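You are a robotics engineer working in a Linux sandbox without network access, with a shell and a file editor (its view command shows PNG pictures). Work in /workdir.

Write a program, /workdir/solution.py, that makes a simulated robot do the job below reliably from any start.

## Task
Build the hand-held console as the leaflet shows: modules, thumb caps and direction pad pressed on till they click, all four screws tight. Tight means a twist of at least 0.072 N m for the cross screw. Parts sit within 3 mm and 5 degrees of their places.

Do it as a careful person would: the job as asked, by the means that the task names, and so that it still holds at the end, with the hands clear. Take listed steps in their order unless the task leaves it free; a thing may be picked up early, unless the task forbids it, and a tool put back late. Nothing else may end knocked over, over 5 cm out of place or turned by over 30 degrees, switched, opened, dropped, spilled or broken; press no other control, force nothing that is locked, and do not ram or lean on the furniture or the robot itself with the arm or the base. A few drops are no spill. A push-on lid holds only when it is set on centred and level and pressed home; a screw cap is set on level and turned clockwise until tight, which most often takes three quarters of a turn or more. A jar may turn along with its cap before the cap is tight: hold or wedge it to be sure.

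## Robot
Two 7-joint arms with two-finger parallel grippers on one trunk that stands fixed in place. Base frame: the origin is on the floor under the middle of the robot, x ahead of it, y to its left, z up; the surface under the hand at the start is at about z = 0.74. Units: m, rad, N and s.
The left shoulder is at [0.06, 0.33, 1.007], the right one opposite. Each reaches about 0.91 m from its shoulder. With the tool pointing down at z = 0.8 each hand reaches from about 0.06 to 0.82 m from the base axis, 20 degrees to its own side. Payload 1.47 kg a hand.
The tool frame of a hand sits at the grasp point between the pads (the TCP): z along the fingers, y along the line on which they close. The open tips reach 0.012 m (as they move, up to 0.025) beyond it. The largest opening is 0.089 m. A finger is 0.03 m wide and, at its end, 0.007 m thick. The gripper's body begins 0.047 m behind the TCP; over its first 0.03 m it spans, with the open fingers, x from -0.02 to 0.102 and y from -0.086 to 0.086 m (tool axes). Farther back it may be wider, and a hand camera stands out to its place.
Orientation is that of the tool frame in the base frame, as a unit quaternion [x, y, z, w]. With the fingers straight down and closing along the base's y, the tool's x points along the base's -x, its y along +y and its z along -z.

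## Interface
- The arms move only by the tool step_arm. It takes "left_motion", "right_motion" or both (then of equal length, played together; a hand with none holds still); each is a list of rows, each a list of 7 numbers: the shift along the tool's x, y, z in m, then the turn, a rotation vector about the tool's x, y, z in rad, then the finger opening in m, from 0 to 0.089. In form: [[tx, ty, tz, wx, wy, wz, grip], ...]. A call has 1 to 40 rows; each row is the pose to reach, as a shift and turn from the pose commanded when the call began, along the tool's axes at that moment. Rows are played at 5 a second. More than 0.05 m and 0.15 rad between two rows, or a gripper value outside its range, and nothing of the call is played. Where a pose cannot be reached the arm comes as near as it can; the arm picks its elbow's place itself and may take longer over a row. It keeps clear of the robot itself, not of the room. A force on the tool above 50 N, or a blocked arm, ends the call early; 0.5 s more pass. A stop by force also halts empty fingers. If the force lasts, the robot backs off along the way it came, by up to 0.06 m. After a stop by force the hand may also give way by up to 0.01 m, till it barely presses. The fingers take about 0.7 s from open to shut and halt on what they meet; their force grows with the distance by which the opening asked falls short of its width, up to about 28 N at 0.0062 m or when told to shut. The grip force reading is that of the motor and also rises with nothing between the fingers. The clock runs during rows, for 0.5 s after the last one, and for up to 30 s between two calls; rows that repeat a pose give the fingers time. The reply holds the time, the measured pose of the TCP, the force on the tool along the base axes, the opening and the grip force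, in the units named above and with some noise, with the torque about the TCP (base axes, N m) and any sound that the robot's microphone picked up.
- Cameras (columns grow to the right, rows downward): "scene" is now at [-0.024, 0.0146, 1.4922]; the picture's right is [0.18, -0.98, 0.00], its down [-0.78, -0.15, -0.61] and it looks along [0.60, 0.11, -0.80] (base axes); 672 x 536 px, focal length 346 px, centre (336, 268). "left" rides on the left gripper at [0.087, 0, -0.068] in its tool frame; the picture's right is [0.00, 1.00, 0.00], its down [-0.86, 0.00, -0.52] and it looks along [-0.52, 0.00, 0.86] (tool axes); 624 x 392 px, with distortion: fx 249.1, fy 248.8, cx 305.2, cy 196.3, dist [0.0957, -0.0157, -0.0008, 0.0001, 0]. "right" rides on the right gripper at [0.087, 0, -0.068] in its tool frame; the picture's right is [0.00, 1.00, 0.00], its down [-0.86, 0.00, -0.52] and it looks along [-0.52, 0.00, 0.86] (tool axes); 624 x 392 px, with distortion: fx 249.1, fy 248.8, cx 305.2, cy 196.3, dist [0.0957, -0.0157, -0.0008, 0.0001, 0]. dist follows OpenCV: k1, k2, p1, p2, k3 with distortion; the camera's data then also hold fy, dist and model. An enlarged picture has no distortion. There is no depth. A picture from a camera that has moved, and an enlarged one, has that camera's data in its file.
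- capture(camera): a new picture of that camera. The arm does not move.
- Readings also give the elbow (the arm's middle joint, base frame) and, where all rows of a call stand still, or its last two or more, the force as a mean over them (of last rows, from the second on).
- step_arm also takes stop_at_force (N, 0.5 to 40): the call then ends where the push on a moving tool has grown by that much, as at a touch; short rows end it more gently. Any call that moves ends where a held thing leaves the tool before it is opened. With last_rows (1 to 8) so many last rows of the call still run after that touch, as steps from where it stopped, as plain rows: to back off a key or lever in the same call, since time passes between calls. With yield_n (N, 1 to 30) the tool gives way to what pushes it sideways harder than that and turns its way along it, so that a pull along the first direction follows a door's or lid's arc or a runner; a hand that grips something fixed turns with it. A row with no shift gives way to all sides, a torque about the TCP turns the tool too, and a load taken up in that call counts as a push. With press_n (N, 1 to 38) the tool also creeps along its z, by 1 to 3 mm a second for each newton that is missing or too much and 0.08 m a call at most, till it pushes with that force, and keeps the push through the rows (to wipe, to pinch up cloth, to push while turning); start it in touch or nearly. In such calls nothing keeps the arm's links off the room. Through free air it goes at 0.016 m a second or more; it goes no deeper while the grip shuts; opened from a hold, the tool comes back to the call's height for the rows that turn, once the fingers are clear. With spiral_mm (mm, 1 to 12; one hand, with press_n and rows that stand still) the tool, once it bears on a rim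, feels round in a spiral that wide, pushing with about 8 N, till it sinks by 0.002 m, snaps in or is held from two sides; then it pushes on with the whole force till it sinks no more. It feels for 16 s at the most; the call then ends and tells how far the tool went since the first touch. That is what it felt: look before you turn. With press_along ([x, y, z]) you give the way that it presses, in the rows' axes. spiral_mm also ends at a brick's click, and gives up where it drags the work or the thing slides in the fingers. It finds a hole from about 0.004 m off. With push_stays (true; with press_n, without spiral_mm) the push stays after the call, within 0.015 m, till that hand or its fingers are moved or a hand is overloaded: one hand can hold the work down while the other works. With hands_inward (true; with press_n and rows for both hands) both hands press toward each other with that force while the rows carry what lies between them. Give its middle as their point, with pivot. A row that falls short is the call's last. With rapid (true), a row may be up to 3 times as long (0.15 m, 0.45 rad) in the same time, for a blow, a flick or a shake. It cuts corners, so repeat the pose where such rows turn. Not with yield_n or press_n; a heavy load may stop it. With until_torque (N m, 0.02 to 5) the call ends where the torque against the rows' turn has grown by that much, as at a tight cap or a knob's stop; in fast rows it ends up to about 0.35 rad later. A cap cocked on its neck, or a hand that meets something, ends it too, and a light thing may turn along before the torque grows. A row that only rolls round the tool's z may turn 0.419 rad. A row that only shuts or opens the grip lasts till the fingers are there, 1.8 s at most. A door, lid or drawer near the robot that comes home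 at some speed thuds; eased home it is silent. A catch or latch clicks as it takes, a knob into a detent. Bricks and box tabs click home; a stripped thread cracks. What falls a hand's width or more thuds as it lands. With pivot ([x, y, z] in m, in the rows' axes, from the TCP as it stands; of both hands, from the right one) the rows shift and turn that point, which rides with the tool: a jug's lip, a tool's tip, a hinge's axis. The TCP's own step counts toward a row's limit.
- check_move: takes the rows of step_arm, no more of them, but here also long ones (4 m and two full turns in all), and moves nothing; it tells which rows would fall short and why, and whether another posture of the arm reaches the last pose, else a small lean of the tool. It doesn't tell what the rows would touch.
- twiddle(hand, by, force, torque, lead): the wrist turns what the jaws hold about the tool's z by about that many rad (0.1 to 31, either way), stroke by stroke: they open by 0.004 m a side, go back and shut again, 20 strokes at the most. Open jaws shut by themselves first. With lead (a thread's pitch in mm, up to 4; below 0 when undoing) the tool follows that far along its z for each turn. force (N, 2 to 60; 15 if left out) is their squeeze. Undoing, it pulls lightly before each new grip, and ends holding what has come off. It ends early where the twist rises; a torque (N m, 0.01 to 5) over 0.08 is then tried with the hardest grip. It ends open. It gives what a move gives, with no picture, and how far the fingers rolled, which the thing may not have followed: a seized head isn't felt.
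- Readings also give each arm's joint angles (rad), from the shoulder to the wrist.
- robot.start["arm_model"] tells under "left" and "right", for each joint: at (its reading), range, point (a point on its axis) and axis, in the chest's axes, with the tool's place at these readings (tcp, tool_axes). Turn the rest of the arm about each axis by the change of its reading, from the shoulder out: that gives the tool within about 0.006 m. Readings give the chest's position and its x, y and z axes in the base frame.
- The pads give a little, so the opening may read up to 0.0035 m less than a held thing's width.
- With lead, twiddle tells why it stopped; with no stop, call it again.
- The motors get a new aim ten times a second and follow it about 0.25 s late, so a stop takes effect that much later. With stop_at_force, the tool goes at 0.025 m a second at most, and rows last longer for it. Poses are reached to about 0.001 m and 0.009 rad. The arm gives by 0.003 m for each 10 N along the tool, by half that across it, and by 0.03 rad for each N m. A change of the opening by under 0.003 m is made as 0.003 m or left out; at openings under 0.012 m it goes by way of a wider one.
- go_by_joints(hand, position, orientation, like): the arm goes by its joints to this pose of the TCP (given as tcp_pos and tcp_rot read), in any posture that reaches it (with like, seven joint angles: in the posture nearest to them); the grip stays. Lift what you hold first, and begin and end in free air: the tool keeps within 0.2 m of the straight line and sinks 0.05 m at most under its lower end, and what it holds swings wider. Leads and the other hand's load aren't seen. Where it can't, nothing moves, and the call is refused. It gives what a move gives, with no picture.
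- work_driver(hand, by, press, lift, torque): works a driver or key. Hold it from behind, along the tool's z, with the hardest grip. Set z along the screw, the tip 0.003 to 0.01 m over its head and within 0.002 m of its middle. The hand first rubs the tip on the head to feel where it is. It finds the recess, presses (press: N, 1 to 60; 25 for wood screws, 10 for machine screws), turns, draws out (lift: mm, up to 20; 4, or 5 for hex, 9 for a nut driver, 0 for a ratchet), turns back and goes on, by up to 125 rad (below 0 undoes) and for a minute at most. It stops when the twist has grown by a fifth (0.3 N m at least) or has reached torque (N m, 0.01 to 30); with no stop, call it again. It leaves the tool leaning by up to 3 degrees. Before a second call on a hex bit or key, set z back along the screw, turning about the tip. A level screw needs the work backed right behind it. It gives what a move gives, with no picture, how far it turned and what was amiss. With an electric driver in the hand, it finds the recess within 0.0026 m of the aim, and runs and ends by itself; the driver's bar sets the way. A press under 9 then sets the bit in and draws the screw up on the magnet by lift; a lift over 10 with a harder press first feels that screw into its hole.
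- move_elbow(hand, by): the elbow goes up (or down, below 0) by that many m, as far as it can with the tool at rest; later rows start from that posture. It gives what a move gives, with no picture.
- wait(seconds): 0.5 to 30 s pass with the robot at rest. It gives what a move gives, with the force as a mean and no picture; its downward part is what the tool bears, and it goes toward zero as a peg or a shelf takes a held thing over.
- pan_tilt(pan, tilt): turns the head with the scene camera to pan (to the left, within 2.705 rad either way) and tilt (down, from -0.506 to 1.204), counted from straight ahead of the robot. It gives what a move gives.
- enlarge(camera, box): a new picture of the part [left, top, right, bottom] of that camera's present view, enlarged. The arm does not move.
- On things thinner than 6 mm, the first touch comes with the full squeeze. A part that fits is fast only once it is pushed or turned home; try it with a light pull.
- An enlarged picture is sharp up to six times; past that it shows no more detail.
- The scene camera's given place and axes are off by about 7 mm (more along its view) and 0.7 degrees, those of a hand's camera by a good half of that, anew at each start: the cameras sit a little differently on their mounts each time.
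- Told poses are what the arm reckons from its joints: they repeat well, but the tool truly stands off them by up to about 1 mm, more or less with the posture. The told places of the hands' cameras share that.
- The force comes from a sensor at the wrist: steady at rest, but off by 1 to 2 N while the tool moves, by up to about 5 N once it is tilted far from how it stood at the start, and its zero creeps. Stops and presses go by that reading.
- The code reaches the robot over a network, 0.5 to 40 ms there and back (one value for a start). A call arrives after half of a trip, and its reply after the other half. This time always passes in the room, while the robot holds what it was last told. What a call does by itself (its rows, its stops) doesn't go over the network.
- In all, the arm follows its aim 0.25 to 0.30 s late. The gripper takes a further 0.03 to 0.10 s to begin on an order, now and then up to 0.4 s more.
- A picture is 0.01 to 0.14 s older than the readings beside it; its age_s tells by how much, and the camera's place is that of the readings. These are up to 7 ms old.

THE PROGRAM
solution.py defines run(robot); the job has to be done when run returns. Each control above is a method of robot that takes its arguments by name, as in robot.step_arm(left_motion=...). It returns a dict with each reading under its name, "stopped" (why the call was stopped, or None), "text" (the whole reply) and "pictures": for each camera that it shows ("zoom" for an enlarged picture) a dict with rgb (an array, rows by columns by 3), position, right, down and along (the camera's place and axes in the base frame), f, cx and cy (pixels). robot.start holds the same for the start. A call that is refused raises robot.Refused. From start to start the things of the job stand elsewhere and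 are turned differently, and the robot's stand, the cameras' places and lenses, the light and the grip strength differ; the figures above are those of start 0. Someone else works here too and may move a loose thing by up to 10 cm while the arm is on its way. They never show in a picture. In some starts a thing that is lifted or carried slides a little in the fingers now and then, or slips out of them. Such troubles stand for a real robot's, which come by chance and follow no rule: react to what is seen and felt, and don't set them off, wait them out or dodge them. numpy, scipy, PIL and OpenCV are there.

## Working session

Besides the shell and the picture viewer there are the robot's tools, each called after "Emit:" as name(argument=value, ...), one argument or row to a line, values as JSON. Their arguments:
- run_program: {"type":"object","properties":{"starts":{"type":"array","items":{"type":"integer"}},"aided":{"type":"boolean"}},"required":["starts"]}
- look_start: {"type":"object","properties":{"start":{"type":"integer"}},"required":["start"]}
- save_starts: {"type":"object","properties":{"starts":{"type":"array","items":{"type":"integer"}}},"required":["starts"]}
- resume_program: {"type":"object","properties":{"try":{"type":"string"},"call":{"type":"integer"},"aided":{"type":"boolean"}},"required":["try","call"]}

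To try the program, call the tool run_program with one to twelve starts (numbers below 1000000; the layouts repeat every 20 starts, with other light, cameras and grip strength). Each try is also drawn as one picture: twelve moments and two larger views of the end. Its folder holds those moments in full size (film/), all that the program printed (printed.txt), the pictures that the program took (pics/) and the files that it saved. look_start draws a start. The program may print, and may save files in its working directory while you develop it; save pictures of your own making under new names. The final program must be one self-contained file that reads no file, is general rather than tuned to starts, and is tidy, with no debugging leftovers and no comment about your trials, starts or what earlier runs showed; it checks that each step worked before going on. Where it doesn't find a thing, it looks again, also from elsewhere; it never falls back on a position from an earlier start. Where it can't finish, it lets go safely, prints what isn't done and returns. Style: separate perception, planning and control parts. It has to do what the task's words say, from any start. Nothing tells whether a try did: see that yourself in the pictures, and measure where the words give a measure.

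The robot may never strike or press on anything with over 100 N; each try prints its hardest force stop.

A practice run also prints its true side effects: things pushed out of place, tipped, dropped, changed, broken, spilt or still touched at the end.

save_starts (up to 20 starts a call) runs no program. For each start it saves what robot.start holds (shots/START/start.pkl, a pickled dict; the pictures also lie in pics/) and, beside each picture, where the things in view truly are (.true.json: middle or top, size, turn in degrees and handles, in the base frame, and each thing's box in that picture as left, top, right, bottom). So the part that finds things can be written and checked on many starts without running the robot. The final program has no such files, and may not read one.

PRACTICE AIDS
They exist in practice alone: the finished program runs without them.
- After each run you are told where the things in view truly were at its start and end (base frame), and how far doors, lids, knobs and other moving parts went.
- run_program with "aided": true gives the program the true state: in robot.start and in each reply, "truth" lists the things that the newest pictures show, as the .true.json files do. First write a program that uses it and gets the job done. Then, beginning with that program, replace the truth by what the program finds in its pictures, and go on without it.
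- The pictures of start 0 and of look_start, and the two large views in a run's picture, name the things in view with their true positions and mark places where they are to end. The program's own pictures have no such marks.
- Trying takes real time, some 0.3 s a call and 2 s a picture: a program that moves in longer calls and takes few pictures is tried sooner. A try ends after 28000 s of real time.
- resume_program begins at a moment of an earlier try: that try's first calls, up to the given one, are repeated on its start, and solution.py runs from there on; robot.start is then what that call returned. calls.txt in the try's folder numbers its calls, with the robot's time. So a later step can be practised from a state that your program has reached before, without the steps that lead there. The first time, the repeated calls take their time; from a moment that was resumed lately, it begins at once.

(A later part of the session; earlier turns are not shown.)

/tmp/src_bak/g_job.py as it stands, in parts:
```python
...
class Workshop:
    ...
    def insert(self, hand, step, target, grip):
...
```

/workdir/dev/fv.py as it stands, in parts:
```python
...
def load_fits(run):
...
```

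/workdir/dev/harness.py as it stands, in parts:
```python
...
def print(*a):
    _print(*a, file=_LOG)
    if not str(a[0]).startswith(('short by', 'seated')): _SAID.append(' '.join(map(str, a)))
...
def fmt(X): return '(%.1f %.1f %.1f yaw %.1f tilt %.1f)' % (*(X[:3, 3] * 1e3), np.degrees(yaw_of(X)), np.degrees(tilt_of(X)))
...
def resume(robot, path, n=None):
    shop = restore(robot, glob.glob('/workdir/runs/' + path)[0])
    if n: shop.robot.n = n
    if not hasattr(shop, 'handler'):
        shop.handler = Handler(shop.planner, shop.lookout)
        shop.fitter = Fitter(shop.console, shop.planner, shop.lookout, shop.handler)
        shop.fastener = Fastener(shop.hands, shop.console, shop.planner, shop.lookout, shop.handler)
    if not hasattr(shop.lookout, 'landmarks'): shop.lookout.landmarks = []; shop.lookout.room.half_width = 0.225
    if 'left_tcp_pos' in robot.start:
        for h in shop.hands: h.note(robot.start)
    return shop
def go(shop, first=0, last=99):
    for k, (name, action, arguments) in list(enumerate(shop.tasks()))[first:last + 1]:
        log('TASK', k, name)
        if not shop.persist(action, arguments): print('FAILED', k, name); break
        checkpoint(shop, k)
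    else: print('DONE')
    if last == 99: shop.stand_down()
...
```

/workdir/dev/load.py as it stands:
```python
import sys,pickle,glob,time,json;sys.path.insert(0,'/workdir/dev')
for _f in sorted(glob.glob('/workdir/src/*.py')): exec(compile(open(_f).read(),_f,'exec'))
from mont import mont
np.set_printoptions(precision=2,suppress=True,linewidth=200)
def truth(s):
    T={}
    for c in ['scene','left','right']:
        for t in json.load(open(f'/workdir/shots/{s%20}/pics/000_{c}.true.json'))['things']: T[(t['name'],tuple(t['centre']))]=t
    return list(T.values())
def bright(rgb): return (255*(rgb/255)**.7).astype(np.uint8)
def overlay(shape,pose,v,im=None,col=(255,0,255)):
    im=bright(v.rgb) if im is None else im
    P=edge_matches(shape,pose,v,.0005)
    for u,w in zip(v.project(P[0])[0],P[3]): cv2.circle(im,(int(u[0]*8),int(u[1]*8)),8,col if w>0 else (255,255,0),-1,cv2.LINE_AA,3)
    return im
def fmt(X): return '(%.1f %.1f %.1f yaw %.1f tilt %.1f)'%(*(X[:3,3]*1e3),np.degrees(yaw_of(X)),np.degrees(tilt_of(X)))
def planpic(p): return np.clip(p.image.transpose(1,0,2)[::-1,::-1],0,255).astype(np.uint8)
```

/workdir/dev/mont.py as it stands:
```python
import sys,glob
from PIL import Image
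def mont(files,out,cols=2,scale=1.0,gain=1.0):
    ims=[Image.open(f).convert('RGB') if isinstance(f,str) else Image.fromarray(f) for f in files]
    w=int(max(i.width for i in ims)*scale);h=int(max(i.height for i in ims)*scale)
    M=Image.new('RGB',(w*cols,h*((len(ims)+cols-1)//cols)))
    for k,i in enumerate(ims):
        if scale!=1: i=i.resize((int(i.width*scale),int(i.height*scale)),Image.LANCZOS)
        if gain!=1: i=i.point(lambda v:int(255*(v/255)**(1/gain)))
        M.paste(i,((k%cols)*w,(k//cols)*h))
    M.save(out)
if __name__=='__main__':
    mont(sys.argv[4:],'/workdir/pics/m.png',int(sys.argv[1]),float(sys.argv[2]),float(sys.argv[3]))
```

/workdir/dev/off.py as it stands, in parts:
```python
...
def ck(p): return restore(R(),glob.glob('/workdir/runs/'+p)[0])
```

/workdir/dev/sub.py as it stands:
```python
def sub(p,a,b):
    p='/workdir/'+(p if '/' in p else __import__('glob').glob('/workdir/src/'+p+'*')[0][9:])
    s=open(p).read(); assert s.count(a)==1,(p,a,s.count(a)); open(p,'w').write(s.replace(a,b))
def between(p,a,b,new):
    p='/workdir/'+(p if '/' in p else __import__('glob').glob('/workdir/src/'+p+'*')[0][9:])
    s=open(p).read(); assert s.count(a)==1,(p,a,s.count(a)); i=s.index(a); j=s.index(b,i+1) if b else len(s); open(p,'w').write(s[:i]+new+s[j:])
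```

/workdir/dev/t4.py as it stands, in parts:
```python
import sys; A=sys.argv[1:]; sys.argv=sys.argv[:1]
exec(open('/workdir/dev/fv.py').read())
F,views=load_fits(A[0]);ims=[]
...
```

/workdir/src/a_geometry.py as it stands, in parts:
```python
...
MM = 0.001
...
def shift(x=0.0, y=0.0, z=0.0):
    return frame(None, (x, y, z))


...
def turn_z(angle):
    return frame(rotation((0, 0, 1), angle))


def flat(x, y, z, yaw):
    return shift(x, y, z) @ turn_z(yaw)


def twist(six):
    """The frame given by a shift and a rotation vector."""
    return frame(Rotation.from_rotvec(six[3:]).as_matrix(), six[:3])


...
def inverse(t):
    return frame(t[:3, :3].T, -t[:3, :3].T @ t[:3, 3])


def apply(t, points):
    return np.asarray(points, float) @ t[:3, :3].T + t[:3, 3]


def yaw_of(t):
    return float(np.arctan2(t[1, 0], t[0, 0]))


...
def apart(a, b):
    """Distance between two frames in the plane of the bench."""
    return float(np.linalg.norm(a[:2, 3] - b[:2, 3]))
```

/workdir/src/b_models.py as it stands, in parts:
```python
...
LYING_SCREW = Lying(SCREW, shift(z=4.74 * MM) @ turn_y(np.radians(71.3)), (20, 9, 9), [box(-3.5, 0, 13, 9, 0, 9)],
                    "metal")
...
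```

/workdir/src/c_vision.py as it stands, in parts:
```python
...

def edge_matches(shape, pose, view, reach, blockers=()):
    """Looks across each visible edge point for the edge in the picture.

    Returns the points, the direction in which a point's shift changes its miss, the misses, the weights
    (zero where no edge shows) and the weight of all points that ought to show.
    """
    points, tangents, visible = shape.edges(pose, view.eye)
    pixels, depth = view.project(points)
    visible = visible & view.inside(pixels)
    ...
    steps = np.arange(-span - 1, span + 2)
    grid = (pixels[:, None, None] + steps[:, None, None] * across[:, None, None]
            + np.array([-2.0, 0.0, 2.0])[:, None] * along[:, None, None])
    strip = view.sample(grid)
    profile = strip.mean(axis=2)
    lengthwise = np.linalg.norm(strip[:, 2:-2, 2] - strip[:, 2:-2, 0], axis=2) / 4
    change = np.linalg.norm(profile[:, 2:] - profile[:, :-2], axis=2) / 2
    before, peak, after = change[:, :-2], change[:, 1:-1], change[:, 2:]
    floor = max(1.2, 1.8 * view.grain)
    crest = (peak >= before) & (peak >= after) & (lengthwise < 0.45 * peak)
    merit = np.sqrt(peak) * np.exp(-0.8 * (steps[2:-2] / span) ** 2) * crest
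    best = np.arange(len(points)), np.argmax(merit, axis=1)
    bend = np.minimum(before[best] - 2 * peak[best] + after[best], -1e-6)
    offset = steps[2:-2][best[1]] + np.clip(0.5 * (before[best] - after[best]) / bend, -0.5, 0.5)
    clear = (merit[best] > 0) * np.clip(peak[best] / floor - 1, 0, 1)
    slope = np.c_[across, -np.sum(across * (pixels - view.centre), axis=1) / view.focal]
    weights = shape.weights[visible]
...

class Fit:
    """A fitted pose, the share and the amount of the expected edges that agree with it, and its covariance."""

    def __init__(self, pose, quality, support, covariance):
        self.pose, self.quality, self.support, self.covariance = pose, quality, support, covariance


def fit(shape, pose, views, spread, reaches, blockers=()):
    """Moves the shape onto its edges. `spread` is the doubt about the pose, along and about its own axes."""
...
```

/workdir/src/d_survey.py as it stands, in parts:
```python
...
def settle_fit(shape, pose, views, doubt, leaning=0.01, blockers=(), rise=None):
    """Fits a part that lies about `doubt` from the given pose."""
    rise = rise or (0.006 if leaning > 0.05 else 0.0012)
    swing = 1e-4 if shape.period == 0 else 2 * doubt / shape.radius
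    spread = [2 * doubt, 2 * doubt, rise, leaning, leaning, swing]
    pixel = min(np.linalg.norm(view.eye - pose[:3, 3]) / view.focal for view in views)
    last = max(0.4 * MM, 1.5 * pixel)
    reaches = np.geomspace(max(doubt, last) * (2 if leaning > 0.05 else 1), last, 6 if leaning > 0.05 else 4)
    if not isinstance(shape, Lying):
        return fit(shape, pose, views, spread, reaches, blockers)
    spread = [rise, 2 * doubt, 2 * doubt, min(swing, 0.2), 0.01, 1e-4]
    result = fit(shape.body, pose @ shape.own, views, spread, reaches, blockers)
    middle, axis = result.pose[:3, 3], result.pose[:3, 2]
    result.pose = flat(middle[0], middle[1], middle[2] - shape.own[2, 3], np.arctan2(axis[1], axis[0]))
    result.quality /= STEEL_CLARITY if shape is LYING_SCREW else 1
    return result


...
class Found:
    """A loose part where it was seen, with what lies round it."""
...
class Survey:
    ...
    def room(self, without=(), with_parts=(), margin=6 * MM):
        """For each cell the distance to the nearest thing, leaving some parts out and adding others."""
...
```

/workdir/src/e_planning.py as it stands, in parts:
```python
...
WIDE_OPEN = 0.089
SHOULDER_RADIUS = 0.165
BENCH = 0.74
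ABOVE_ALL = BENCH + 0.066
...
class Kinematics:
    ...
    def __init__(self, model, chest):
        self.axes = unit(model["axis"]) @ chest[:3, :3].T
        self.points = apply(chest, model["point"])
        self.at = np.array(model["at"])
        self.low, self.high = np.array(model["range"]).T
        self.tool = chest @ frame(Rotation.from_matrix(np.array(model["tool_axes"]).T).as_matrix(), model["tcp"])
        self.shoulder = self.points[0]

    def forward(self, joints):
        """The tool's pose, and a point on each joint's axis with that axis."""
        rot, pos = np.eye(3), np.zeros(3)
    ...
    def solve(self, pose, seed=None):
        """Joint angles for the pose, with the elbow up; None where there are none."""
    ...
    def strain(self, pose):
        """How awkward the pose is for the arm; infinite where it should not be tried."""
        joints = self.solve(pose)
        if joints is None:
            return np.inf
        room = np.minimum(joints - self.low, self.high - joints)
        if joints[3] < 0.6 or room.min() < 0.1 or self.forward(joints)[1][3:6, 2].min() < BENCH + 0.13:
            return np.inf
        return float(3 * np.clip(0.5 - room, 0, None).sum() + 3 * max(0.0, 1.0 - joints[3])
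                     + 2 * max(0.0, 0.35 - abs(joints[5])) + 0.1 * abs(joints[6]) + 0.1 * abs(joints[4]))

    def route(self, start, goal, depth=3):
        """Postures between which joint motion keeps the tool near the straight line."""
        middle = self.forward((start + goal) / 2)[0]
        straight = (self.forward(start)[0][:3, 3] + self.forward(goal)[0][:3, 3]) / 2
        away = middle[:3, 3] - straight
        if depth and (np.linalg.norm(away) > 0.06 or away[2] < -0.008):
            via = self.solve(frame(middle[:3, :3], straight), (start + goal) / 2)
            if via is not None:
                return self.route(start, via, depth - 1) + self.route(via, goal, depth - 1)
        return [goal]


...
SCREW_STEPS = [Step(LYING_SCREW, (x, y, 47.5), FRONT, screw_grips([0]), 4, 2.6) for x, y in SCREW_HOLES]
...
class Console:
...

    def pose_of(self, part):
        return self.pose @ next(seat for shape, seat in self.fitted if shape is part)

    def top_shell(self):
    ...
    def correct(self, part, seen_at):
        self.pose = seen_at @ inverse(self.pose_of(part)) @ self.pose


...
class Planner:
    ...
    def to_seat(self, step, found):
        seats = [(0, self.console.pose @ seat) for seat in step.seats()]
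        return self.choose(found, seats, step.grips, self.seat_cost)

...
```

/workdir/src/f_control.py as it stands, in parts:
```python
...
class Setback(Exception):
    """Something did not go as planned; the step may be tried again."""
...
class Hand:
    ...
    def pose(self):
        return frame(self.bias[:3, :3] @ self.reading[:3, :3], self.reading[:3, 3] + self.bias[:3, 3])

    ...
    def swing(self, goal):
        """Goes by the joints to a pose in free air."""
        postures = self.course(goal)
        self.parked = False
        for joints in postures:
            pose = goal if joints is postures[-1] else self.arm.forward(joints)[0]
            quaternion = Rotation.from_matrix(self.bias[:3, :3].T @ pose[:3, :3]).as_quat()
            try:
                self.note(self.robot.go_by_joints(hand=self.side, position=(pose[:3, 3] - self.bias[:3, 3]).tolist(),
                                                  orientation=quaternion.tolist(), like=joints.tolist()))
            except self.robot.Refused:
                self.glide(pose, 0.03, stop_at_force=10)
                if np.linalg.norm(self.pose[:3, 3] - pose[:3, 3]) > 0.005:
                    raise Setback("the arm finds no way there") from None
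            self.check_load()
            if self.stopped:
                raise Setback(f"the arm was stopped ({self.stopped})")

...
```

View /workdir/runs/040_start0/film.png

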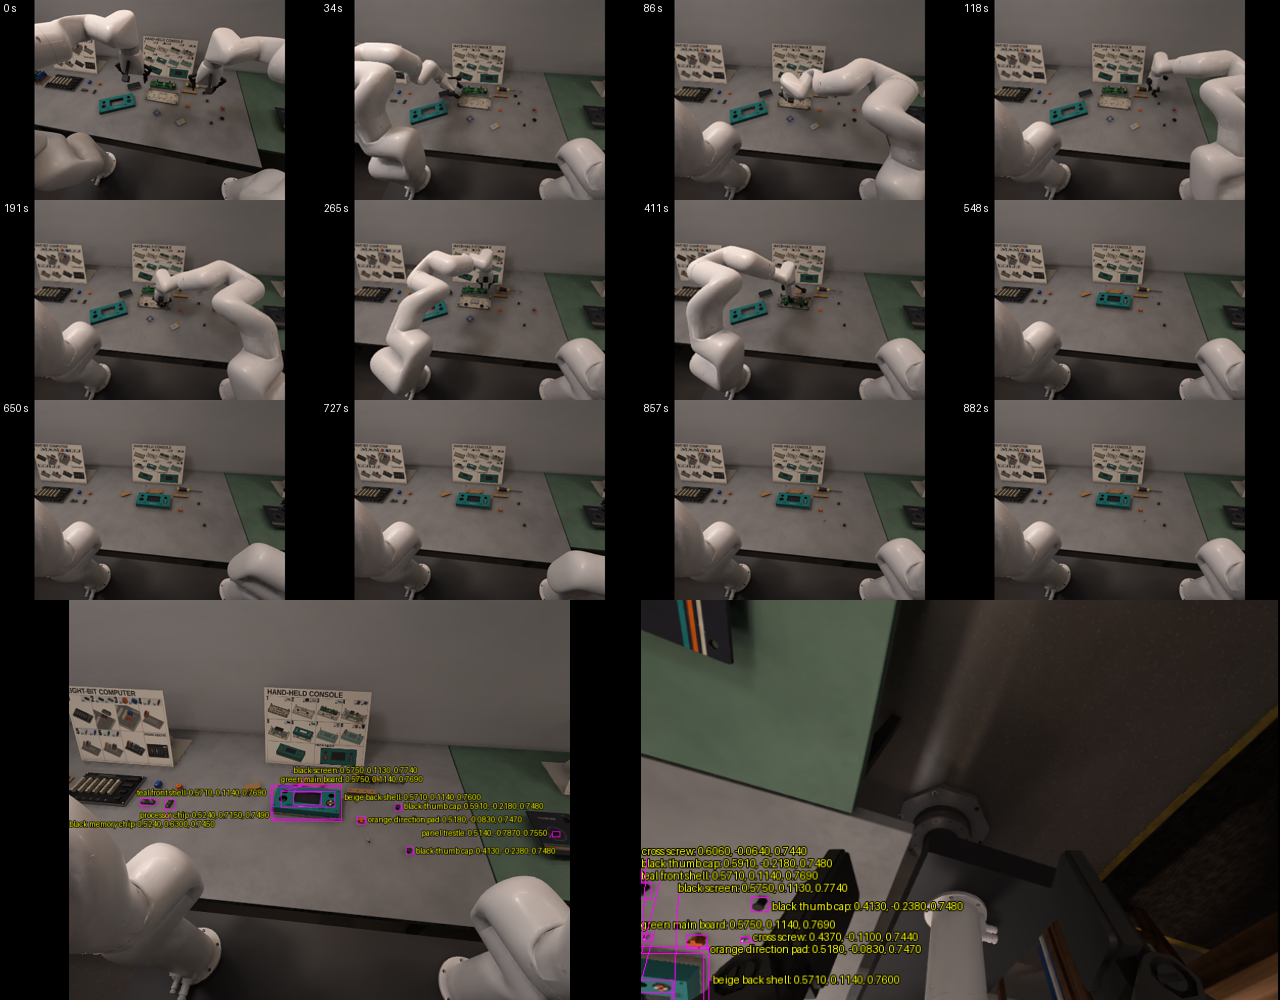

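```bash
cd /workdir; grep -n "TASK\|CHECK\|setback" runs/040_start3/log.txt | cut -c1-100 | tr '\n' ';'; echo; ./lg 040_start3 "TASK 9" 50; grep -n -B3 -A3 REFUSED runs/040_start3/log.txt | head -30 | cut -c1-330
```

```text
1:TASK 0 lay out the back shell;92:CHECKPOINT 0 call 89;93:TASK 1 fit the speaker;144:CHECKPOINT 1 call 132;145:TASK 2 fit the speaker;173:setback: the speaker is no longer where it was;250:CHECKPOINT 2 call 232;251:TASK 3 fit the battery;321:CHECKPOINT 3 call 291;322:TASK 4 fit the main board;367:CHECKPOINT 4 call 333;368:TASK 5 fit the amplifier module;436:CHECKPOINT 5 call 392;437:TASK 6 fit the processor module;505:CHECKPOINT 6 call 453;506:TASK 7 fit the screen;600:CHECKPOINT 7 call 546;601:TASK 8 fit the front shell;651:CHECKPOINT 8 call 595;652:TASK 9 fit the screw;708:CHECKPOINT 9 call 650;709:TASK 10 fit the screw;756:setback: the arm finds no way there;808:setback: the arm finds no way there;860:setback: the arm finds no way there;910:setback: the arm finds no way there;960:setback: the arm finds no way there;
TASK 9 fit the screw
> install screw [405s]
> find screw [405s]
> look_over_bench [405s]
 head [ 1.35 0.74 8.91 -4.38 -4.8 0.58] 10
> inspect screw (391.2 -131.6 740.0 yaw 0.0) [412s]
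 recognise screw [610, 611] (393.2 -132.7 739.5 yaw 7.9) q1.06 s94 rating 1.06 moved 
 best_turn screw [612] (392.9 -132.7 739.9 yaw 8.3) q1.00 s44 rating 1.00 moved [-0.22 -0.01 0.36 0. 0. 6.94]
> to_seat way 0.38 right w9 slant 0.00 to (426.8 63.4 786.1 yaw -50.9 tilt 71.5)
> pick screw way 0.38 right w9 slant 0.00 to (426.8 63.4 786.1 yaw -50.9 tilt 71.5) [416s]
 track screw [615] (393.2 -132.5 740.0 yaw 8.4) q0.93 s41 moved [0.29 0.23 0.14 0. 0. 2.02]
 settle_fit screw [615, 619] (392.8 -132.4 738.8 yaw 10.1) q0.92 s71 moved [-0.37 0.16 -1.23 0. 0. 29.42]
 settle_fit screw [619] (393.0 -132.3 739.1 yaw 10.8) q0.93 s31 moved [ 0.25 0.04 0.25 0. 0. 11.63]
 held_fit screw [628] (409.9 85.7 828.9 yaw -52.3 tilt 71.9) q0.77 s28 moved [-1.04 0.01 0.46 2.28 2.86 6.78]
 track front shell [629, 630] (389.4 183.5 753.7 yaw 84.1 tilt 0.2) q1.00 s31 moved [ 1.71 1.07 0.16 -3.3 -1.1 3.44]
 held_fit screw [633] (426.1 65.9 794.9 yaw -51.8 tilt 70.9) q0.80 s30 moved [ 0.29 0.11 -0.01 1.89 -11.52 5.29]
 settle_fit front shell [629, 630, 634, 635] (389.3 183.5 754.0 yaw 84.1 tilt 0.2) q0.98 s46 moved [ 0.07 0.1 0.25 -0.8 -0.41 0.33]
short by 2.44
 track front shell [646, 647, 649, 650] (389.8 183.4 753.5 yaw 84.0 tilt 0.1) q0.86 s113 moved [-0.11 -0.53 -0.53 -0.37 -1.4 -1.85]
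 seated_fit screw [646, 647, 649, 650] (423.9 68.5 787.1 yaw -51.0 tilt 1.2) q0.88 s145 moved [ 0.15 0.1 0.22 -15.12 16.08 -0.01]
seated screw [ 0.15 0.1 0.22 -15.12 16.08 -0.01] 0.88
CHECKPOINT 9 call 650
TASK 10 fit the screw
> install screw [438s]
> find screw [438s]
> inspect screw (573.6 0.4 740.0 yaw 0.0) [439s]
 recognise screw [657, 658] (574.9 -0.2 739.1 yaw 23.0) q0.71 s63 rating 0.71 moved 
 best_turn screw [659] (575.2 -0.4 739.0 yaw 22.5) q0.37 s16 rating 0.37 moved [ 0.22 -0.29 -0.12 0. 0. -9.18]
> inspect screw (732.0 257.2 740.0 yaw 0.0) [443s]
 recognise screw [664, 665] (731.5 256.8 739.5 yaw 46.0) q0.80 s71 rating 0.80 moved 
 best_turn screw [666] (731.5 256.9 739.6 yaw 48.0) q0.52 s23 rating 0.52 moved [-0.02 0.07 0.11 0. 0. 34.56]
> inspect screw (441.6 -88.4 740.0 yaw 0.0) [447s]
 recognise screw [671, 672] (441.0 -87.9 739.5 yaw 31.7) q0.96 s86 rating 0.96 moved 
 best_turn screw [673] (441.2 -87.9 739.6 yaw 31.6) q0.97 s43 rating 0.97 moved [ 0.17 -0.14 0.12 0. 0. -1.69]
> to_seat way 0.36 right w9 slant 0.00 to (360.4 297.7 785.6 yaw -6.2 tilt 71.3)
> pick screw way 0.36 right w9 slant 0.00 to (360.4 297.7 785.6 yaw -6.2 tilt 71.3) [451s]
 track screw [676] (442.1 -88.0 740.0 yaw 39.5) q0.87 s37 moved [ 0.72 -0.51 0.33 0. 0. 137.33]
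 settle_fit screw [676, 680] (441.9 -87.5 740.1 yaw 42.8) q0.87 s66 moved [ 0.14 0.45 0.16 0. 0. 57.81]
 settle_fit screw [680] (441.8 -87.5 740.0 yaw 39.8) q0.95 s32 moved [ -0.09 0.07 -0.12 0. 0. -51.94]
 REFUSED go_by_joints it found no way there; nothing moved
setback: the arm finds no way there
> take_stock [460s]
> clear_hands [460s]
> look_over_bench [460s]
 head [ 1.35 0.74 8.91 -4.38 -4.8 0.58] 10
> find_console [468s]
 track front shell [703, 704] (390.8 181.1 753.9 yaw 83.9 tilt 0.2) q0.95 s399 moved [-2.15 -1.16 0.48 -1.81 3.89 -1.87]
> put_down right (440.0 -84.0 740.0 yaw 30.0) [473s]
 held_fit screw [709] (441.0 -84.2 807.7 yaw 29.6 tilt 0.4) q0.82 s27 moved [ 0.93 0.14 -0.79 1.67 -3.32 4.96]
> install screw [484s]
751-  #685 t737 r0.8 step r 4x[  0.    -0.49 -59.97   0.     0.     0.     1.  ]  p [451.7 -79.4 833.8] F [ 1.2  0.  -0.5] M [  0. 180. -10.] w8.8 g28  
752-> offer right screw (110.7 41.2 46.0 yaw -90.0 tilt 71.3) [457s]
753-  #686 t739 r1.3 go_b r [ 1.12  0.53  0.01  1.72 -0.56  1.15  1.03]  p [382.7 112.  842.5] F [ 1.   0.4 -0.7] M [-100.  100.  -70.] w8.8 g28  
754:  REFUSED go_by_joints it found no way there; nothing moved
755-  #688 t742 r1.8 step r 10x[  21.96 -175.07 -101.16   76.68  873.99  678.87    1.  ] {'stop_at_force': 10} p [361.1 171.6 845. ] F [ 0.9  0.1 -1. ] M [-60.  30. -40.] w8.8 g28 right hand out of reach, approached as far as the arm can: row 4 (row 4: the arm would meet the other arm; short by 0.018 m and 0.105 rad) 
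756-setback: the arm finds no way there
757-> take_stock [460s]
--
803-  #733 t798 r0.8 step r 5x[  0.     0.02 -60.23   0.     0.     0.     1.  ]  p [452.7 -81.5 833.8] F [ 0.8  0.4 -0.7] M [-60. 120. -10.] w8.8 g28  
804-> offer right screw (110.7 41.2 46.0 yaw -90.0 tilt 71.3) [494s]
805-  #734 t800 r1.1 go_b r [ 1.12  0.53  0.01  1.72 -0.56  1.16  1.27]  p [384.4 109.8 842.4] F [ 0.7  0.4 -0.6] M [-90.  70. -70.] w8.8 g28  
806:  REFUSED go_by_joints it found no way there; nothing moved
807-  #736 t803 r1.7 step r 9x[ -20.3  -175.34 -101.94  171.05  846.76  454.55    1.  ] {'stop_at_force': 10} p [362.4 168.6 844. ] F [ 1.1  0.6 -0.8] M [-110.   80. -100.] w8.8 g28 right hand out of reach, approached as far as the arm can: row 3 (row 3: the arm would meet the other arm; short by 0.006 m and 0.035 rad) 
808-setback: the arm finds no way there
809-> take_stock [497s]
--
855-  #781 t859 r1.0 step r 5x[  0.28   0.06 -61.02   0.     0.     0.     1.  ]  p [450.2 -76.6 834. ] F [ 1.1  0.3 -0.5] M [-50. 160.   0.] w8.8 g28  
856-> offer right screw (110.7 41.2 46.0 yaw -90.0 tilt 71.3) [531s]
857-  #782 t861 r1.4 go_b r [ 1.12  0.53  0.01  1.72 -0.57  1.16  1.1 ]  p [382.5 112.8 842.8] F [ 1.1  0.4 -0.3] M [-70. 140. -80.] w8.8 g28  
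858:  REFUSED go_by_joints it found no way there; nothing moved
859-  #784 t864 r1.8 step r 9x[   9.25 -174.69  -99.07   91.29  866.6   604.08    1.  ] {'stop_at_force': 10} p [361.8 168.7 844.4] F [ 1.2  0.4 -1. ] M [-110.   60.  -90.] w8.8 g28 right hand out of reach, approached as far as the arm can: row 3 (row 3: the arm would meet the other arm; short by 0.007 m and 0.035 rad) 
860-setback: the arm finds no way there
861-> take_stock [534s]
--
905-  #827 t919 r0.9 step r 5x[  0.31  -0.27 -61.24   0.     0.     0.     1.  ]  p [451.9 -78.5 834.4] F [ 1.3  0.4 -0.6] M [-60. 190. -10.] w8.8 g28  
906-> offer right screw (110.7 41.2 46.0 yaw -90.0 tilt 71.3) [570s]
907-  #828 t921 r1.4 go_b r [ 1.13  0.54  0.01  1.71 -0.59  1.17  1.15]  p [383.8 110.9 843.1] F [ 1.   0.7 -1.2] M [-160.   70.  -90.] w8.8 g28  
908:  REFUSED go_by_joints it found no way there; nothing moved
909-  #830 t924 r1.8 step r 9x[   5.48 -173.63 -104.7   130.18  846.36  595.75    1.  ] {'stop_at_force': 10} p [362.6 167.  844.6] F [ 1.4  0.  -0.8] M [-50. 110. -60.] w8.8 g28 right hand out of reach, approached as far as the arm can: row 3 (row 3: the arm would meet the other arm; short by 0.008 m and 0.035 rad) 
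910-setback: the arm finds no way there
```

```bash
cd /workdir; ./lg 040_start3 "TASK 2" 28; cat dev/fv.py; python3 dev/fv.py 040_start3 657 659 664 666
```

```text
TASK 2 fit the speaker
> install speaker [108s]
> find speaker [108s]
> inspect speaker (591.0 -262.6 739.7 yaw 0.0 tilt 0.3) [109s]
 recognise speaker [134, 135] (617.4 -268.5 739.0 yaw 0.0) q0.06 s5 rating 0.02 moved 
> inspect speaker (481.6 5.8 739.8 yaw -0.0 tilt 0.2) [111s]
 recognise speaker [137, 138] (468.4 8.4 739.4 yaw -0.0) q1.00 s92 rating 1.00 moved 
 best_turn speaker [139] (467.9 8.4 739.2 yaw -0.0 tilt 0.1) q1.00 s60 rating 1.00 moved [-0.55 0.01 -0.22 -0.07 -1.19 -0. ]
> to_seat way 0.13 left w28 slant 0.00 to (427.4 245.9 741.5 yaw -6.3 tilt 0.4)
> pick speaker way 0.13 left w28 slant 0.00 to (427.4 245.9 741.5 yaw -6.3 tilt 0.4) [113s]
 track speaker [148] (468.7 7.5 739.4 yaw -30.0) q1.00 s60 moved [ 1.15 -0.31 0.23 0.12 -0.06 -0. ]
 settle_fit speaker [148, 152] (468.7 7.5 739.4 yaw -30.0 tilt 0.2) q0.53 s63 moved [ 0.02 0.01 0.02 1.76 -1.92 -0. ]
 settle_fit speaker [152] (468.7 7.3 739.2 yaw -30.0 tilt 0.2) q0.06 s4 moved [ 0.13 -0.21 -0.28 0.68 -0.3 0. ]
setback: the speaker is no longer where it was
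> take_stock [119s]
> clear_hands [119s]
> look_over_bench [120s]
 head [ 0.56 0.76 8.73 -2.19 -3.44 7.76] 3
> find_console [129s]
 track back shell [172, 173] (391.4 190.2 739.4 yaw 83.6 tilt 0.1) q0.94 s396 moved [-1.49 -3.82 0.61 -1.17 1.57 18.14]
> install speaker [133s]
> find speaker [133s]
> inspect speaker (467.9 8.4 739.2 yaw -30.0 tilt 0.1) [133s]
 recognise speaker [176, 177] (438.4 10.0 739.7 yaw 0.0) q0.18 s17 rating 0.10 moved 
> look_over_bench [136s]
 head [ 0.56 0.76 8.73 -2.19 -3.44 7.76] 3
> inspect speaker (454.2 -50.5 739.8 yaw 0.0 tilt 0.1) [144s]
 recognise speaker [193, 194] (453.3 -51.4 739.5 yaw 0.0) q1.00 s108 rating 1.00 moved 
exec(open('/workdir/dev/load.py').read())
from PIL import Image
import os
SHAPES = {s.name + ('*' if isinstance(s, Turned) else ''): s for s in list(globals().values()) if isinstance(s, Shape)}
def load_fits(run):
    run=glob.glob(f'/workdir/runs/{run}*')[0]
    F=pickle.load(open(run+'/fits.pkl','rb'));files=sorted(glob.glob(run+'/pics/*.png'))
    index={}
    for f in files:
        j=json.load(open(f[:-4]+'.json'))
        j=j.get('camera',j) if isinstance(j.get('camera'),dict) else j
        index.setdefault((tuple(np.round(j['position'],4)),round(j['cx'],1),round(j['cy'],1)),[]).append(f)
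    def views(entry):
        out=[]
        for n,p,m,c in entry[4]:
            fs=index[(tuple(np.round(p['position'],4)),round(p['cx'],1),round(p['cy'],1))]
            v=View(dict(p,rgb=np.array(Image.open(fs[-1]).convert('RGB'))),m,c);v.n=n;out.append(v)
        return out
    return F,views
def last_with(F,n): return [e for e in F if any(v[0]==n for v in e[4])]
if __name__=='__main__' and len(sys.argv)>2:
    F,views=load_fits(sys.argv[1]);ims=[]
    for n in map(int,sys.argv[2:]):
        E=last_with(F,n);v=[v for v in views(E[-1]) if v.n==n][0];im=None
        for k,(name,e) in enumerate({e[1]:e for e in E}.items()):
            sh,X=SHAPES[name],e[2]
            if isinstance(sh,Lying): sh,X=sh.body,X@sh.own
            im=overlay(sh,X,v,im,[(255,0,255),(0,255,0),(0,128,255)][k%3])
        cv2.putText(im,str(n),(5,20),0,.6,(255,255,0),2);ims.append(im)
    mont(ims,'/workdir/pics/m.png',2 if len(ims)<5 else 3,1 if len(ims)<5 else .8)
```

View /workdir/pics/m.png

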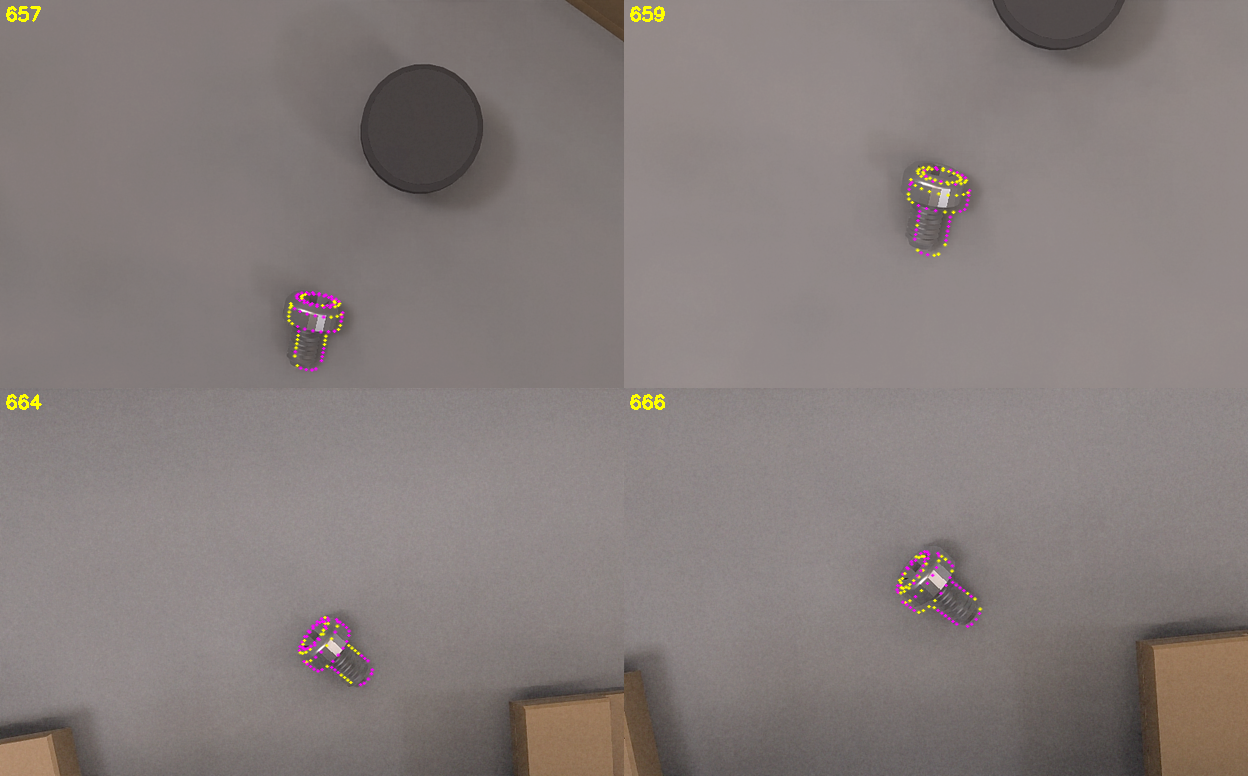

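```bash
cd /workdir; cat dev/load.py | head -20; cat > dev/u1.py <<'E'
import sys; sys.argv=sys.argv[:1]
exec(open('/workdir/dev/fv.py').read())
import inspect as _i
src=open('/workdir/src/c_vision.py').read()
a=src.index('def edge_matches'); b=src.index('class Fit:')
def variant(lo,k):
    exec(src[a:b].replace('max(1.2, 1.8 * view.grain)',f'max({lo}, {k} * view.grain)'),globals())
cases=[]
for run in ['033','035','040_start0','040_start3']:
    F,views=load_fits(run)
    for e in F:
        if e[1]=='screw' and e[0] in('best_turn','track'):
            try: cases.append((run,e[4][0][0],e[2],views(e)))
            except KeyError: pass
print(len(cases))
for run,n,X,V in cases[::1]:
    out=[]
    for lo,k in((1.2,1.8),(0.7,1.8),(0.5,1.5)):
        variant(lo,k)
        best=max((settle_fit(LYING_SCREW,X@shift(x*MM,y*MM),V,.5*MM) for x,y in((0,0),(.5,0),(-.5,0),(0,.5),(0,-.5))),key=lambda r:r.quality)
        flip=max((settle_fit(LYING_SCREW,X@shift((x-7)*MM,y*MM)@turn_z(np.pi),V,.5*MM).quality for x,y in((0,0),(1,0),(-1,0),(2,0),(3,0))))
        bare=settle_fit(LYING_SCREW,X@shift(0,13*MM),V,.5*MM).quality
        out.append('%.2f/%.2f/%.2f y%.0f'%(best.quality,flip,bare,np.degrees(yaw_of(best.pose))))
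    print(run,n,'grain %.2f'%V[0].grain,' | '.join(out))
E
python3 dev/u1.py
```

```text
import sys,pickle,glob,time,json;sys.path.insert(0,'/workdir/dev')
for _f in sorted(glob.glob('/workdir/src/*.py')): exec(compile(open(_f).read(),_f,'exec'))
from mont import mont
np.set_printoptions(precision=2,suppress=True,linewidth=200)
def truth(s):
    T={}
    for c in ['scene','left','right']:
        for t in json.load(open(f'/workdir/shots/{s%20}/pics/000_{c}.true.json'))['things']: T[(t['name'],tuple(t['centre']))]=t
    return list(T.values())
def bright(rgb): return (255*(rgb/255)**.7).astype(np.uint8)
def overlay(shape,pose,v,im=None,col=(255,0,255)):
    im=bright(v.rgb) if im is None else im
    P=edge_matches(shape,pose,v,.0005)
    for u,w in zip(v.project(P[0])[0],P[3]): cv2.circle(im,(int(u[0]*8),int(u[1]*8)),8,col if w>0 else (255,255,0),-1,cv2.LINE_AA,3)
    return im
def fmt(X): return '(%.1f %.1f %.1f yaw %.1f tilt %.1f)'%(*(X[:3,3]*1e3),np.degrees(yaw_of(X)),np.degrees(tilt_of(X)))
def planpic(p): return np.clip(p.image.transpose(1,0,2)[::-1,::-1],0,255).astype(np.uint8)
44
033 492 grain 0.50 0.46/0.38/0.03 y-9 | 0.47/0.48/0.12 y-8 | 0.50/0.56/0.28 y-9
033 512 grain 0.34 0.49/0.48/0.09 y-7 | 0.58/0.58/0.32 y-5 | 0.59/0.60/0.41 y-6
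033 531 grain 0.27 1.06/0.40/0.01 y-50 | 1.07/0.36/0.09 y-50 | 1.07/0.43/0.16 y-50
033 547 grain 0.29 0.96/0.50/0.02 y-51 | 1.00/0.54/0.14 y-51 | 0.97/0.62/0.37 y-51
033 573 grain 0.22 0.91/0.32/0.00 y59 | 0.91/0.33/0.01 y59 | 0.91/0.37/0.06 y59
033 582 grain 0.49 1.03/0.35/0.03 y60 | 1.04/0.43/0.10 y60 | 1.04/0.37/0.20 y60
033 632 grain 0.38 0.82/0.50/0.00 y105 | 0.87/0.46/0.10 y105 | 0.86/0.47/0.21 y105
033 655 grain 0.57 0.43/0.21/0.15 y123 | 0.49/0.24/0.21 y124 | 0.61/0.32/0.31 y126
033 659 grain 0.54 0.61/0.29/0.04 y-88 | 0.59/0.33/0.13 y-87 | 0.62/0.32/0.25 y-87
033 739 grain 0.33 0.86/0.45/0.00 y-109 | 0.92/0.54/0.11 y-109 | 0.90/0.52/0.22 y-109
033 742 grain 0.39 0.97/0.35/0.02 y-109 | 0.94/0.44/0.21 y-109 | 0.94/0.50/0.30 y-109
033 815 grain 0.36 0.95/0.47/0.01 y106 | 0.99/0.52/0.11 y106 | 0.99/0.52/0.26 y106
033 856 grain 0.56 0.40/0.25/0.13 y-126 | 0.48/0.36/0.19 y-124 | 0.57/0.42/0.28 y-123
033 873 grain 0.52 0.63/0.19/0.34 y-7 | 0.62/0.25/0.43 y-9 | 0.66/0.33/0.41 y-6
033 893 grain 0.87 0.58/0.47/0.64 y93 | 0.58/0.47/0.64 y93 | 0.61/0.53/0.63 y99
033 907 grain 0.83 0.56/0.20/0.51 y-88 | 0.56/0.20/0.51 y-88 | 0.60/0.29/0.51 y-87
033 943 grain 0.33 0.89/0.34/0.00 y108 | 0.90/0.43/0.03 y108 | 0.90/0.48/0.13 y107
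033 975 grain 0.36 0.85/0.34/0.00 y107 | 0.84/0.42/0.09 y107 | 0.87/0.42/0.20 y108
033 1007 grain 0.33 0.95/0.47/0.00 y106 | 0.98/0.55/0.07 y106 | 1.02/0.58/0.21 y106
035 909 grain 0.47 0.99/0.45/0.04 y-110 | 1.00/0.54/0.18 y-110 | 1.00/0.53/0.29 y-110
035 912 grain 0.61 1.00/0.34/0.17 y-109 | 1.00/0.36/0.20 y-109 | 1.00/0.43/0.29 y-109
035 1119 grain 0.51 0.92/0.37/0.02 y106 | 0.92/0.52/0.05 y106 | 0.92/0.54/0.14 y107
040_start0 492 grain 0.50 0.86/0.45/0.02 y-112 | 0.86/0.45/0.11 y-112 | 0.86/0.49/0.20 y-112
040_start0 495 grain 0.62 0.92/0.39/0.10 y-111 | 0.91/0.45/0.19 y-111 | 0.91/0.50/0.33 y-111
040_start0 631 grain 0.47 0.99/0.47/0.04 y29 | 1.01/0.48/0.14 y29 | 1.02/0.50/0.32 y29
040_start0 634 grain 0.51 1.00/0.27/0.03 y30 | 0.98/0.34/0.10 y29 | 1.00/0.37/0.22 y28
040_start0 705 grain 0.52 1.05/0.47/0.06 y27 | 1.09/0.51/0.17 y27 | 1.10/0.56/0.29 y27
040_start0 721 grain 0.49 1.05/0.33/0.01 y27 | 1.04/0.41/0.14 y27 | 1.01/0.43/0.21 y27
040_start0 771 grain 0.47 1.04/0.45/0.04 y28 | 1.05/0.47/0.19 y29 | 1.06/0.46/0.25 y29
040_start0 804 grain 0.39 0.95/0.42/0.00 y107 | 1.00/0.52/0.11 y107 | 1.03/0.55/0.20 y107
040_start3 612 grain 0.18 1.00/0.41/0.00 y8 | 0.99/0.48/0.00 y8 | 0.99/0.47/0.03 y8
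040_start3 615 grain 0.19 0.94/0.28/0.00 y8 | 0.96/0.30/0.01 y8 | 0.98/0.42/0.04 y8
040_start3 659 grain 0.18 0.76/0.44/0.09 y24 | 0.76/0.41/0.07 y24 | 0.76/0.45/0.08 y22
040_start3 666 grain 0.63 0.94/0.43/0.09 y45 | 1.00/0.43/0.12 y43 | 0.86/0.47/0.20 y45
040_start3 673 grain 0.18 1.01/0.41/0.01 y32 | 1.01/0.47/0.01 y32 | 1.01/0.54/0.03 y32
040_start3 676 grain 0.20 0.86/0.30/0.00 y39 | 0.92/0.31/0.04 y39 | 0.90/0.39/0.12 y39
040_start3 720 grain 0.20 1.03/0.41/0.00 y20 | 1.04/0.42/0.02 y20 | 1.04/0.44/0.06 y20
040_start3 723 grain 0.17 0.93/0.29/0.00 y20 | 0.97/0.42/0.01 y20 | 0.98/0.43/0.03 y20
040_start3 768 grain 0.18 0.93/0.44/0.01 y32 | 0.95/0.59/0.02 y32 | 0.95/0.52/0.06 y32
040_start3 771 grain 0.18 0.81/0.32/0.00 y33 | 0.83/0.36/0.00 y33 | 0.82/0.35/0.01 y33
040_start3 816 grain 0.19 1.06/0.48/0.00 y28 | 1.08/0.50/0.02 y28 | 1.08/0.56/0.04 y28
040_start3 819 grain 0.19 0.83/0.29/0.00 y29 | 0.90/0.32/0.02 y29 | 0.92/0.33/0.09 y29
040_start3 862 grain 0.20 1.01/0.46/0.00 y28 | 1.03/0.53/0.03 y28 | 1.03/0.55/0.12 y28
040_start3 865 grain 0.18 0.84/0.37/0.00 y29 | 0.94/0.33/0.01 y29 | 0.97/0.35/0.05 y29
```

```bash
cd /workdir; cat dev/off.py dev/sub.py dev/fake.py; python3 - <<'E'
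import sys; sys.path.insert(0,'dev'); from sub import *
sub('e_','''        self.pose = seen_at @ inverse(self.pose_of(part)) @ self.pose''','''        self.pose = seen_at @ inverse(self.seat_of(part))''')
sub('e_','''    def pose_of(self, part):
        return self.pose @ next(seat for shape, seat in self.fitted if shape is part)
''','''    def seat_of(self, part):
        return next(seat for shape, seat in self.fitted if shape is part)

    def pose_of(self, part):
        return self.pose @ self.seat_of(part)
''')
sub('d_','''    result = fit(shape.body, pose @ shape.own, views, spread, reaches, blockers)
''','''    result = max((fit(shape.body, pose @ shift(x * MM, y * MM) @ shape.own, views, spread, reaches, blockers)
                  for x, y in ((0, 0), (0.5, 0), (-0.5, 0), (0, 0.5), (0, -0.5))), key=lambda r: r.quality)
''')
E
grep -n "#68[678] \|#734\|#736" runs/040_start3/log.txt | cut -c1-200; grep "go_b l" runs/040_start3/log.txt | tail -2 | cut -c1-200; python3 - <<'E'
exec(open('/workdir/dev/off.py').read())
shop=ck('040_start3/ck_9.pkl')
L,R=shop.hands
print(L.joints, L.arm.forward(L.joints)[1]*1e3)
found=Found(LYING_SCREW,flat(.4412,-.0879,.7396,np.radians(31.6)))
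w=shop.planner.to_seat(SCREW_STEPS[1],found)
T=w.goal@w.grip.tool;print(fmt(T),T[:3,2])
j=R.arm.solve(T);print(j,R.arm.forward(j)[1]*1e3)
print(R.arm.points*1e3)
E
```

```text
"""offline: exec this, then shop=ck('035*/ck_11.pkl')"""
import os; os.makedirs('/tmp/off',exist_ok=True); os.chdir('/tmp/off')
import glob,pickle,sys
exec(''.join(open(f).read() for f in sorted(glob.glob('/workdir/src/*.py')))+open('/workdir/dev/harness.py').read())
print=_print
log=lambda *a: None
class R:
    Refused=RuntimeError
    def __init__(s,k=0): s.start=pickle.load(open(f'/workdir/shots/{k}/start.pkl','rb'))
def ck(p): return restore(R(),glob.glob('/workdir/runs/'+p)[0])
def sub(p,a,b):
    p='/workdir/'+(p if '/' in p else __import__('glob').glob('/workdir/src/'+p+'*')[0][9:])
    s=open(p).read(); assert s.count(a)==1,(p,a,s.count(a)); open(p,'w').write(s.replace(a,b))
def between(p,a,b,new):
    p='/workdir/'+(p if '/' in p else __import__('glob').glob('/workdir/src/'+p+'*')[0][9:])
    s=open(p).read(); assert s.count(a)==1,(p,a,s.count(a)); i=s.index(a); j=s.index(b,i+1) if b else len(s); open(p,'w').write(s[:i]+new+s[j:])
exec(open('/workdir/dev/load.py').read())
class R:
    def __init__(s,k): s.start=pickle.load(open(f'/workdir/shots/{k}/start.pkl','rb'))
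def shop_for(k):
    s=Workshop(R(k)); L=[t for t in truth(k) if 'leaf' in t['name'] or 'instruction' in t['name']]
    return s,L
753:  #686 t739 r1.3 go_b r [ 1.12  0.53  0.01  1.72 -0.56  1.15  1.03]  p [382.7 112.  842.5] F [ 1.   0.4 -0.7] M [-100.  100.  -70.] w8.8 g28  
755:  #688 t742 r1.8 step r 10x[  21.96 -175.07 -101.16   76.68  873.99  678.87    1.  ] {'stop_at_force': 10} p [361.1 171.6 845. ] F [ 0.9  0.1 -1. ] M [-60.  30. -40.] w8.8 g28 right hand out of re
805:  #734 t800 r1.1 go_b r [ 1.12  0.53  0.01  1.72 -0.56  1.16  1.27]  p [384.4 109.8 842.4] F [ 0.7  0.4 -0.6] M [-90.  70. -70.] w8.8 g28  
807:  #736 t803 r1.7 step r 9x[ -20.3  -175.34 -101.94  171.05  846.76  454.55    1.  ] {'stop_at_force': 10} p [362.4 168.6 844. ] F [ 1.1  0.6 -0.8] M [-110.   80. -100.] w8.8 g28 right hand out of 
  #893 t995 r1.3 go_b l [-0.18 -0.8   0.01  2.71 -0.18  1.31  1.04]  p [283.3 409.9 958.8] F [ 0.8 -0.9 -0.2] M [130. 140.  20.] w88.8 g0  
  #894 t997 r1.2 go_b l [-1.18 -0.33 -0.01  2.28 -0.01  1.19  0.01]  p [ 201.1  681.7 1000.5] F [ 1.1 -0.5  0.3] M [ 60. 190.  30.] w88.8 g0  
[-1.18 -0.33 -0.01  2.28 -0.01  1.19  0.01] [[  60.    330.   1006.9 ]
 [  60.    330.   1006.9 ]
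 [  24.15  243.62 1284.6 ]
 [  42.58  289.83 1301.3 ]
 [ 171.83  611.58 1246.25]
 [ 171.83  611.58 1246.25]
 [ 200.16  682.29 1149.32]]
(339.6 299.8 804.8 yaw -6.2 tilt 108.7) [ 0.94 -0.1  -0.32]
[ 1.48  1.1  -0.    1.17 -1.31  1.37  2.25] [[  60.   -330.   1006.9 ]
 [  60.   -330.   1006.9 ]
 [  84.52  -69.6  1138.98]
 [  86.82  -46.06 1092.12]
 [ 116.15  263.55  929.18]
 [ 116.15  263.55  929.18]
 [ 198.5   314.43  852.78]]
[[  60.  -330.  1006.9]
 [  60.  -330.  1006.9]
 [  31.6 -366.8 1296.2]
 [  77.4 -342.3 1303.8]
 [ 377.2 -172.9 1235.3]
 [ 377.2 -172.9 1235.3]
 [ 442.8 -134.5 1138.2]]
```

```bash
cd /workdir; python3 - <<'E'
exec(open('/workdir/dev/off.py').read())
shop=ck('040_start3/ck_9.pkl')
L,R=shop.hands
j=np.array([ 1.12,0.53,0.01,1.72,-0.56,1.15,1.03])
T=R.arm.forward(j)[0]
way=np.array([21.96,-175.07,-101.16,76.68,873.99,678.87])*1e-3
for s in(0,.3,.4):
    X=T@twist(way*s); j=R.arm.solve(X,j); P=R.arm.forward(j)[1]
    print(s,X[:3,3]*1e3,j,P[3:]*1e3)
E
grep -n "^68[5-8]" runs/040_start3/calls.txt | cut -c1-300
```

```text
0 [382.57 112.17 842.78] [ 1.13  0.53  0.    1.72 -0.56  1.15  1.03] [[ 142.97 -155.26 1233.14]
 [ 277.78  129.53 1078.26]
 [ 277.78  129.53 1078.26]
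 [ 328.34  165.68  971.76]]
0.3 [361.76 169.46 845.48] [ 1.25  0.57 -0.    1.71 -0.79  1.08  1.45] [[ 123.56 -138.62 1225.85]
 [ 221.55  156.06 1062.05]
 [ 221.55  156.06 1062.05]
 [ 274.84  205.01  962.2 ]]
0.4 [354.82 188.56 846.38] [ 1.29  0.6  -0.    1.69 -0.87  1.08  1.6 ] [[ 117.42 -129.71 1219.48]
 [ 202.93  168.1  1054.35]
 [ 202.93  168.1  1054.35]
 [ 257.8   219.05  956.38]]
685:685 737.1 s step_arm
686:686 739.2 s go_by_joints
687:687 742.4 s step_arm
688:688 744.0 s go_by_joints
```

```bash
cd /workdir; python3 - <<'E'
import sys; sys.path.insert(0,'dev'); from sub import *
sub('e_','''        self.shoulder = self.points[0]
''','''        self.shoulder = self.points[0]
        self.posts = np.array([self.shoulder, self.shoulder * [1, -1, 1], self.shoulder * [-1, 0, 1]])[:, :2]
        self.barred = []
''')
between('e_','''        room = np.minimum(joints - self.low''','''    def route(''','''        room = np.minimum(joints - self.low, self.high - joints)
        points = self.forward(joints)[1]
        wrist = np.r_[points[[4, 6]], apply(pose, [(0, 0, -0.07)])]
        off_posts = np.linalg.norm(wrist[:, None, :2] - self.posts, axis=2).min()
        if joints[3] < 0.6 or room.min() < 0.1 or points[3:6, 2].min() < BENCH + 0.13 or off_posts < POST_ROOM:
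            return np.inf
        refusals = sum(apart(pose, other) < 0.12 and pose[:3, 2] @ other[:3, 2] > 0.85 for other in self.barred)
        return float(3 * np.clip(0.5 - room, 0, None).sum() + 3 * max(0.0, 1.0 - joints[3])
                     + 2 * max(0.0, 0.35 - abs(joints[5])) + 0.1 * abs(joints[6]) + 0.1 * abs(joints[4])
                     + 30 * max(0.0, POST_ROOM + 0.05 - off_posts) + 3 * refusals)

''')
sub('e_','''SHOULDER_RADIUS = 0.165
''','''SHOULDER_RADIUS, POST_ROOM = 0.165, 0.225
''')
sub('f_','''                    raise Setback("the arm finds no way there") from None''','''                    self.arm.barred.append(goal)
                    raise Setback("the arm finds no way there") from None''')
sub('dev/harness.py','''    if 'left_tcp_pos' in robot.start:''','''    for h in shop.hands:
        if not hasattr(h.arm, 'barred'): a = h.arm; a.barred = []; a.posts = np.array([a.shoulder, a.shoulder * [1, -1, 1], a.shoulder * [-1, 0, 1]])[:, :2]
    if 'left_tcp_pos' in robot.start:''')
E
cat > dev/m2.py <<'E'
def main(robot):
    # resumes at the checkpoint named in dev/ck.txt: "RUN K LAST"
    name, k, last = open('/workdir/dev/ck.txt').read().split()
    go(resume(robot, '%s*/ck_%s.pkl' % (name, k)), int(k) + 1, int(last))
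E
echo "040_start0 8 99" > dev/ck.txt; ./mk m2
```

```text
(no output)
```

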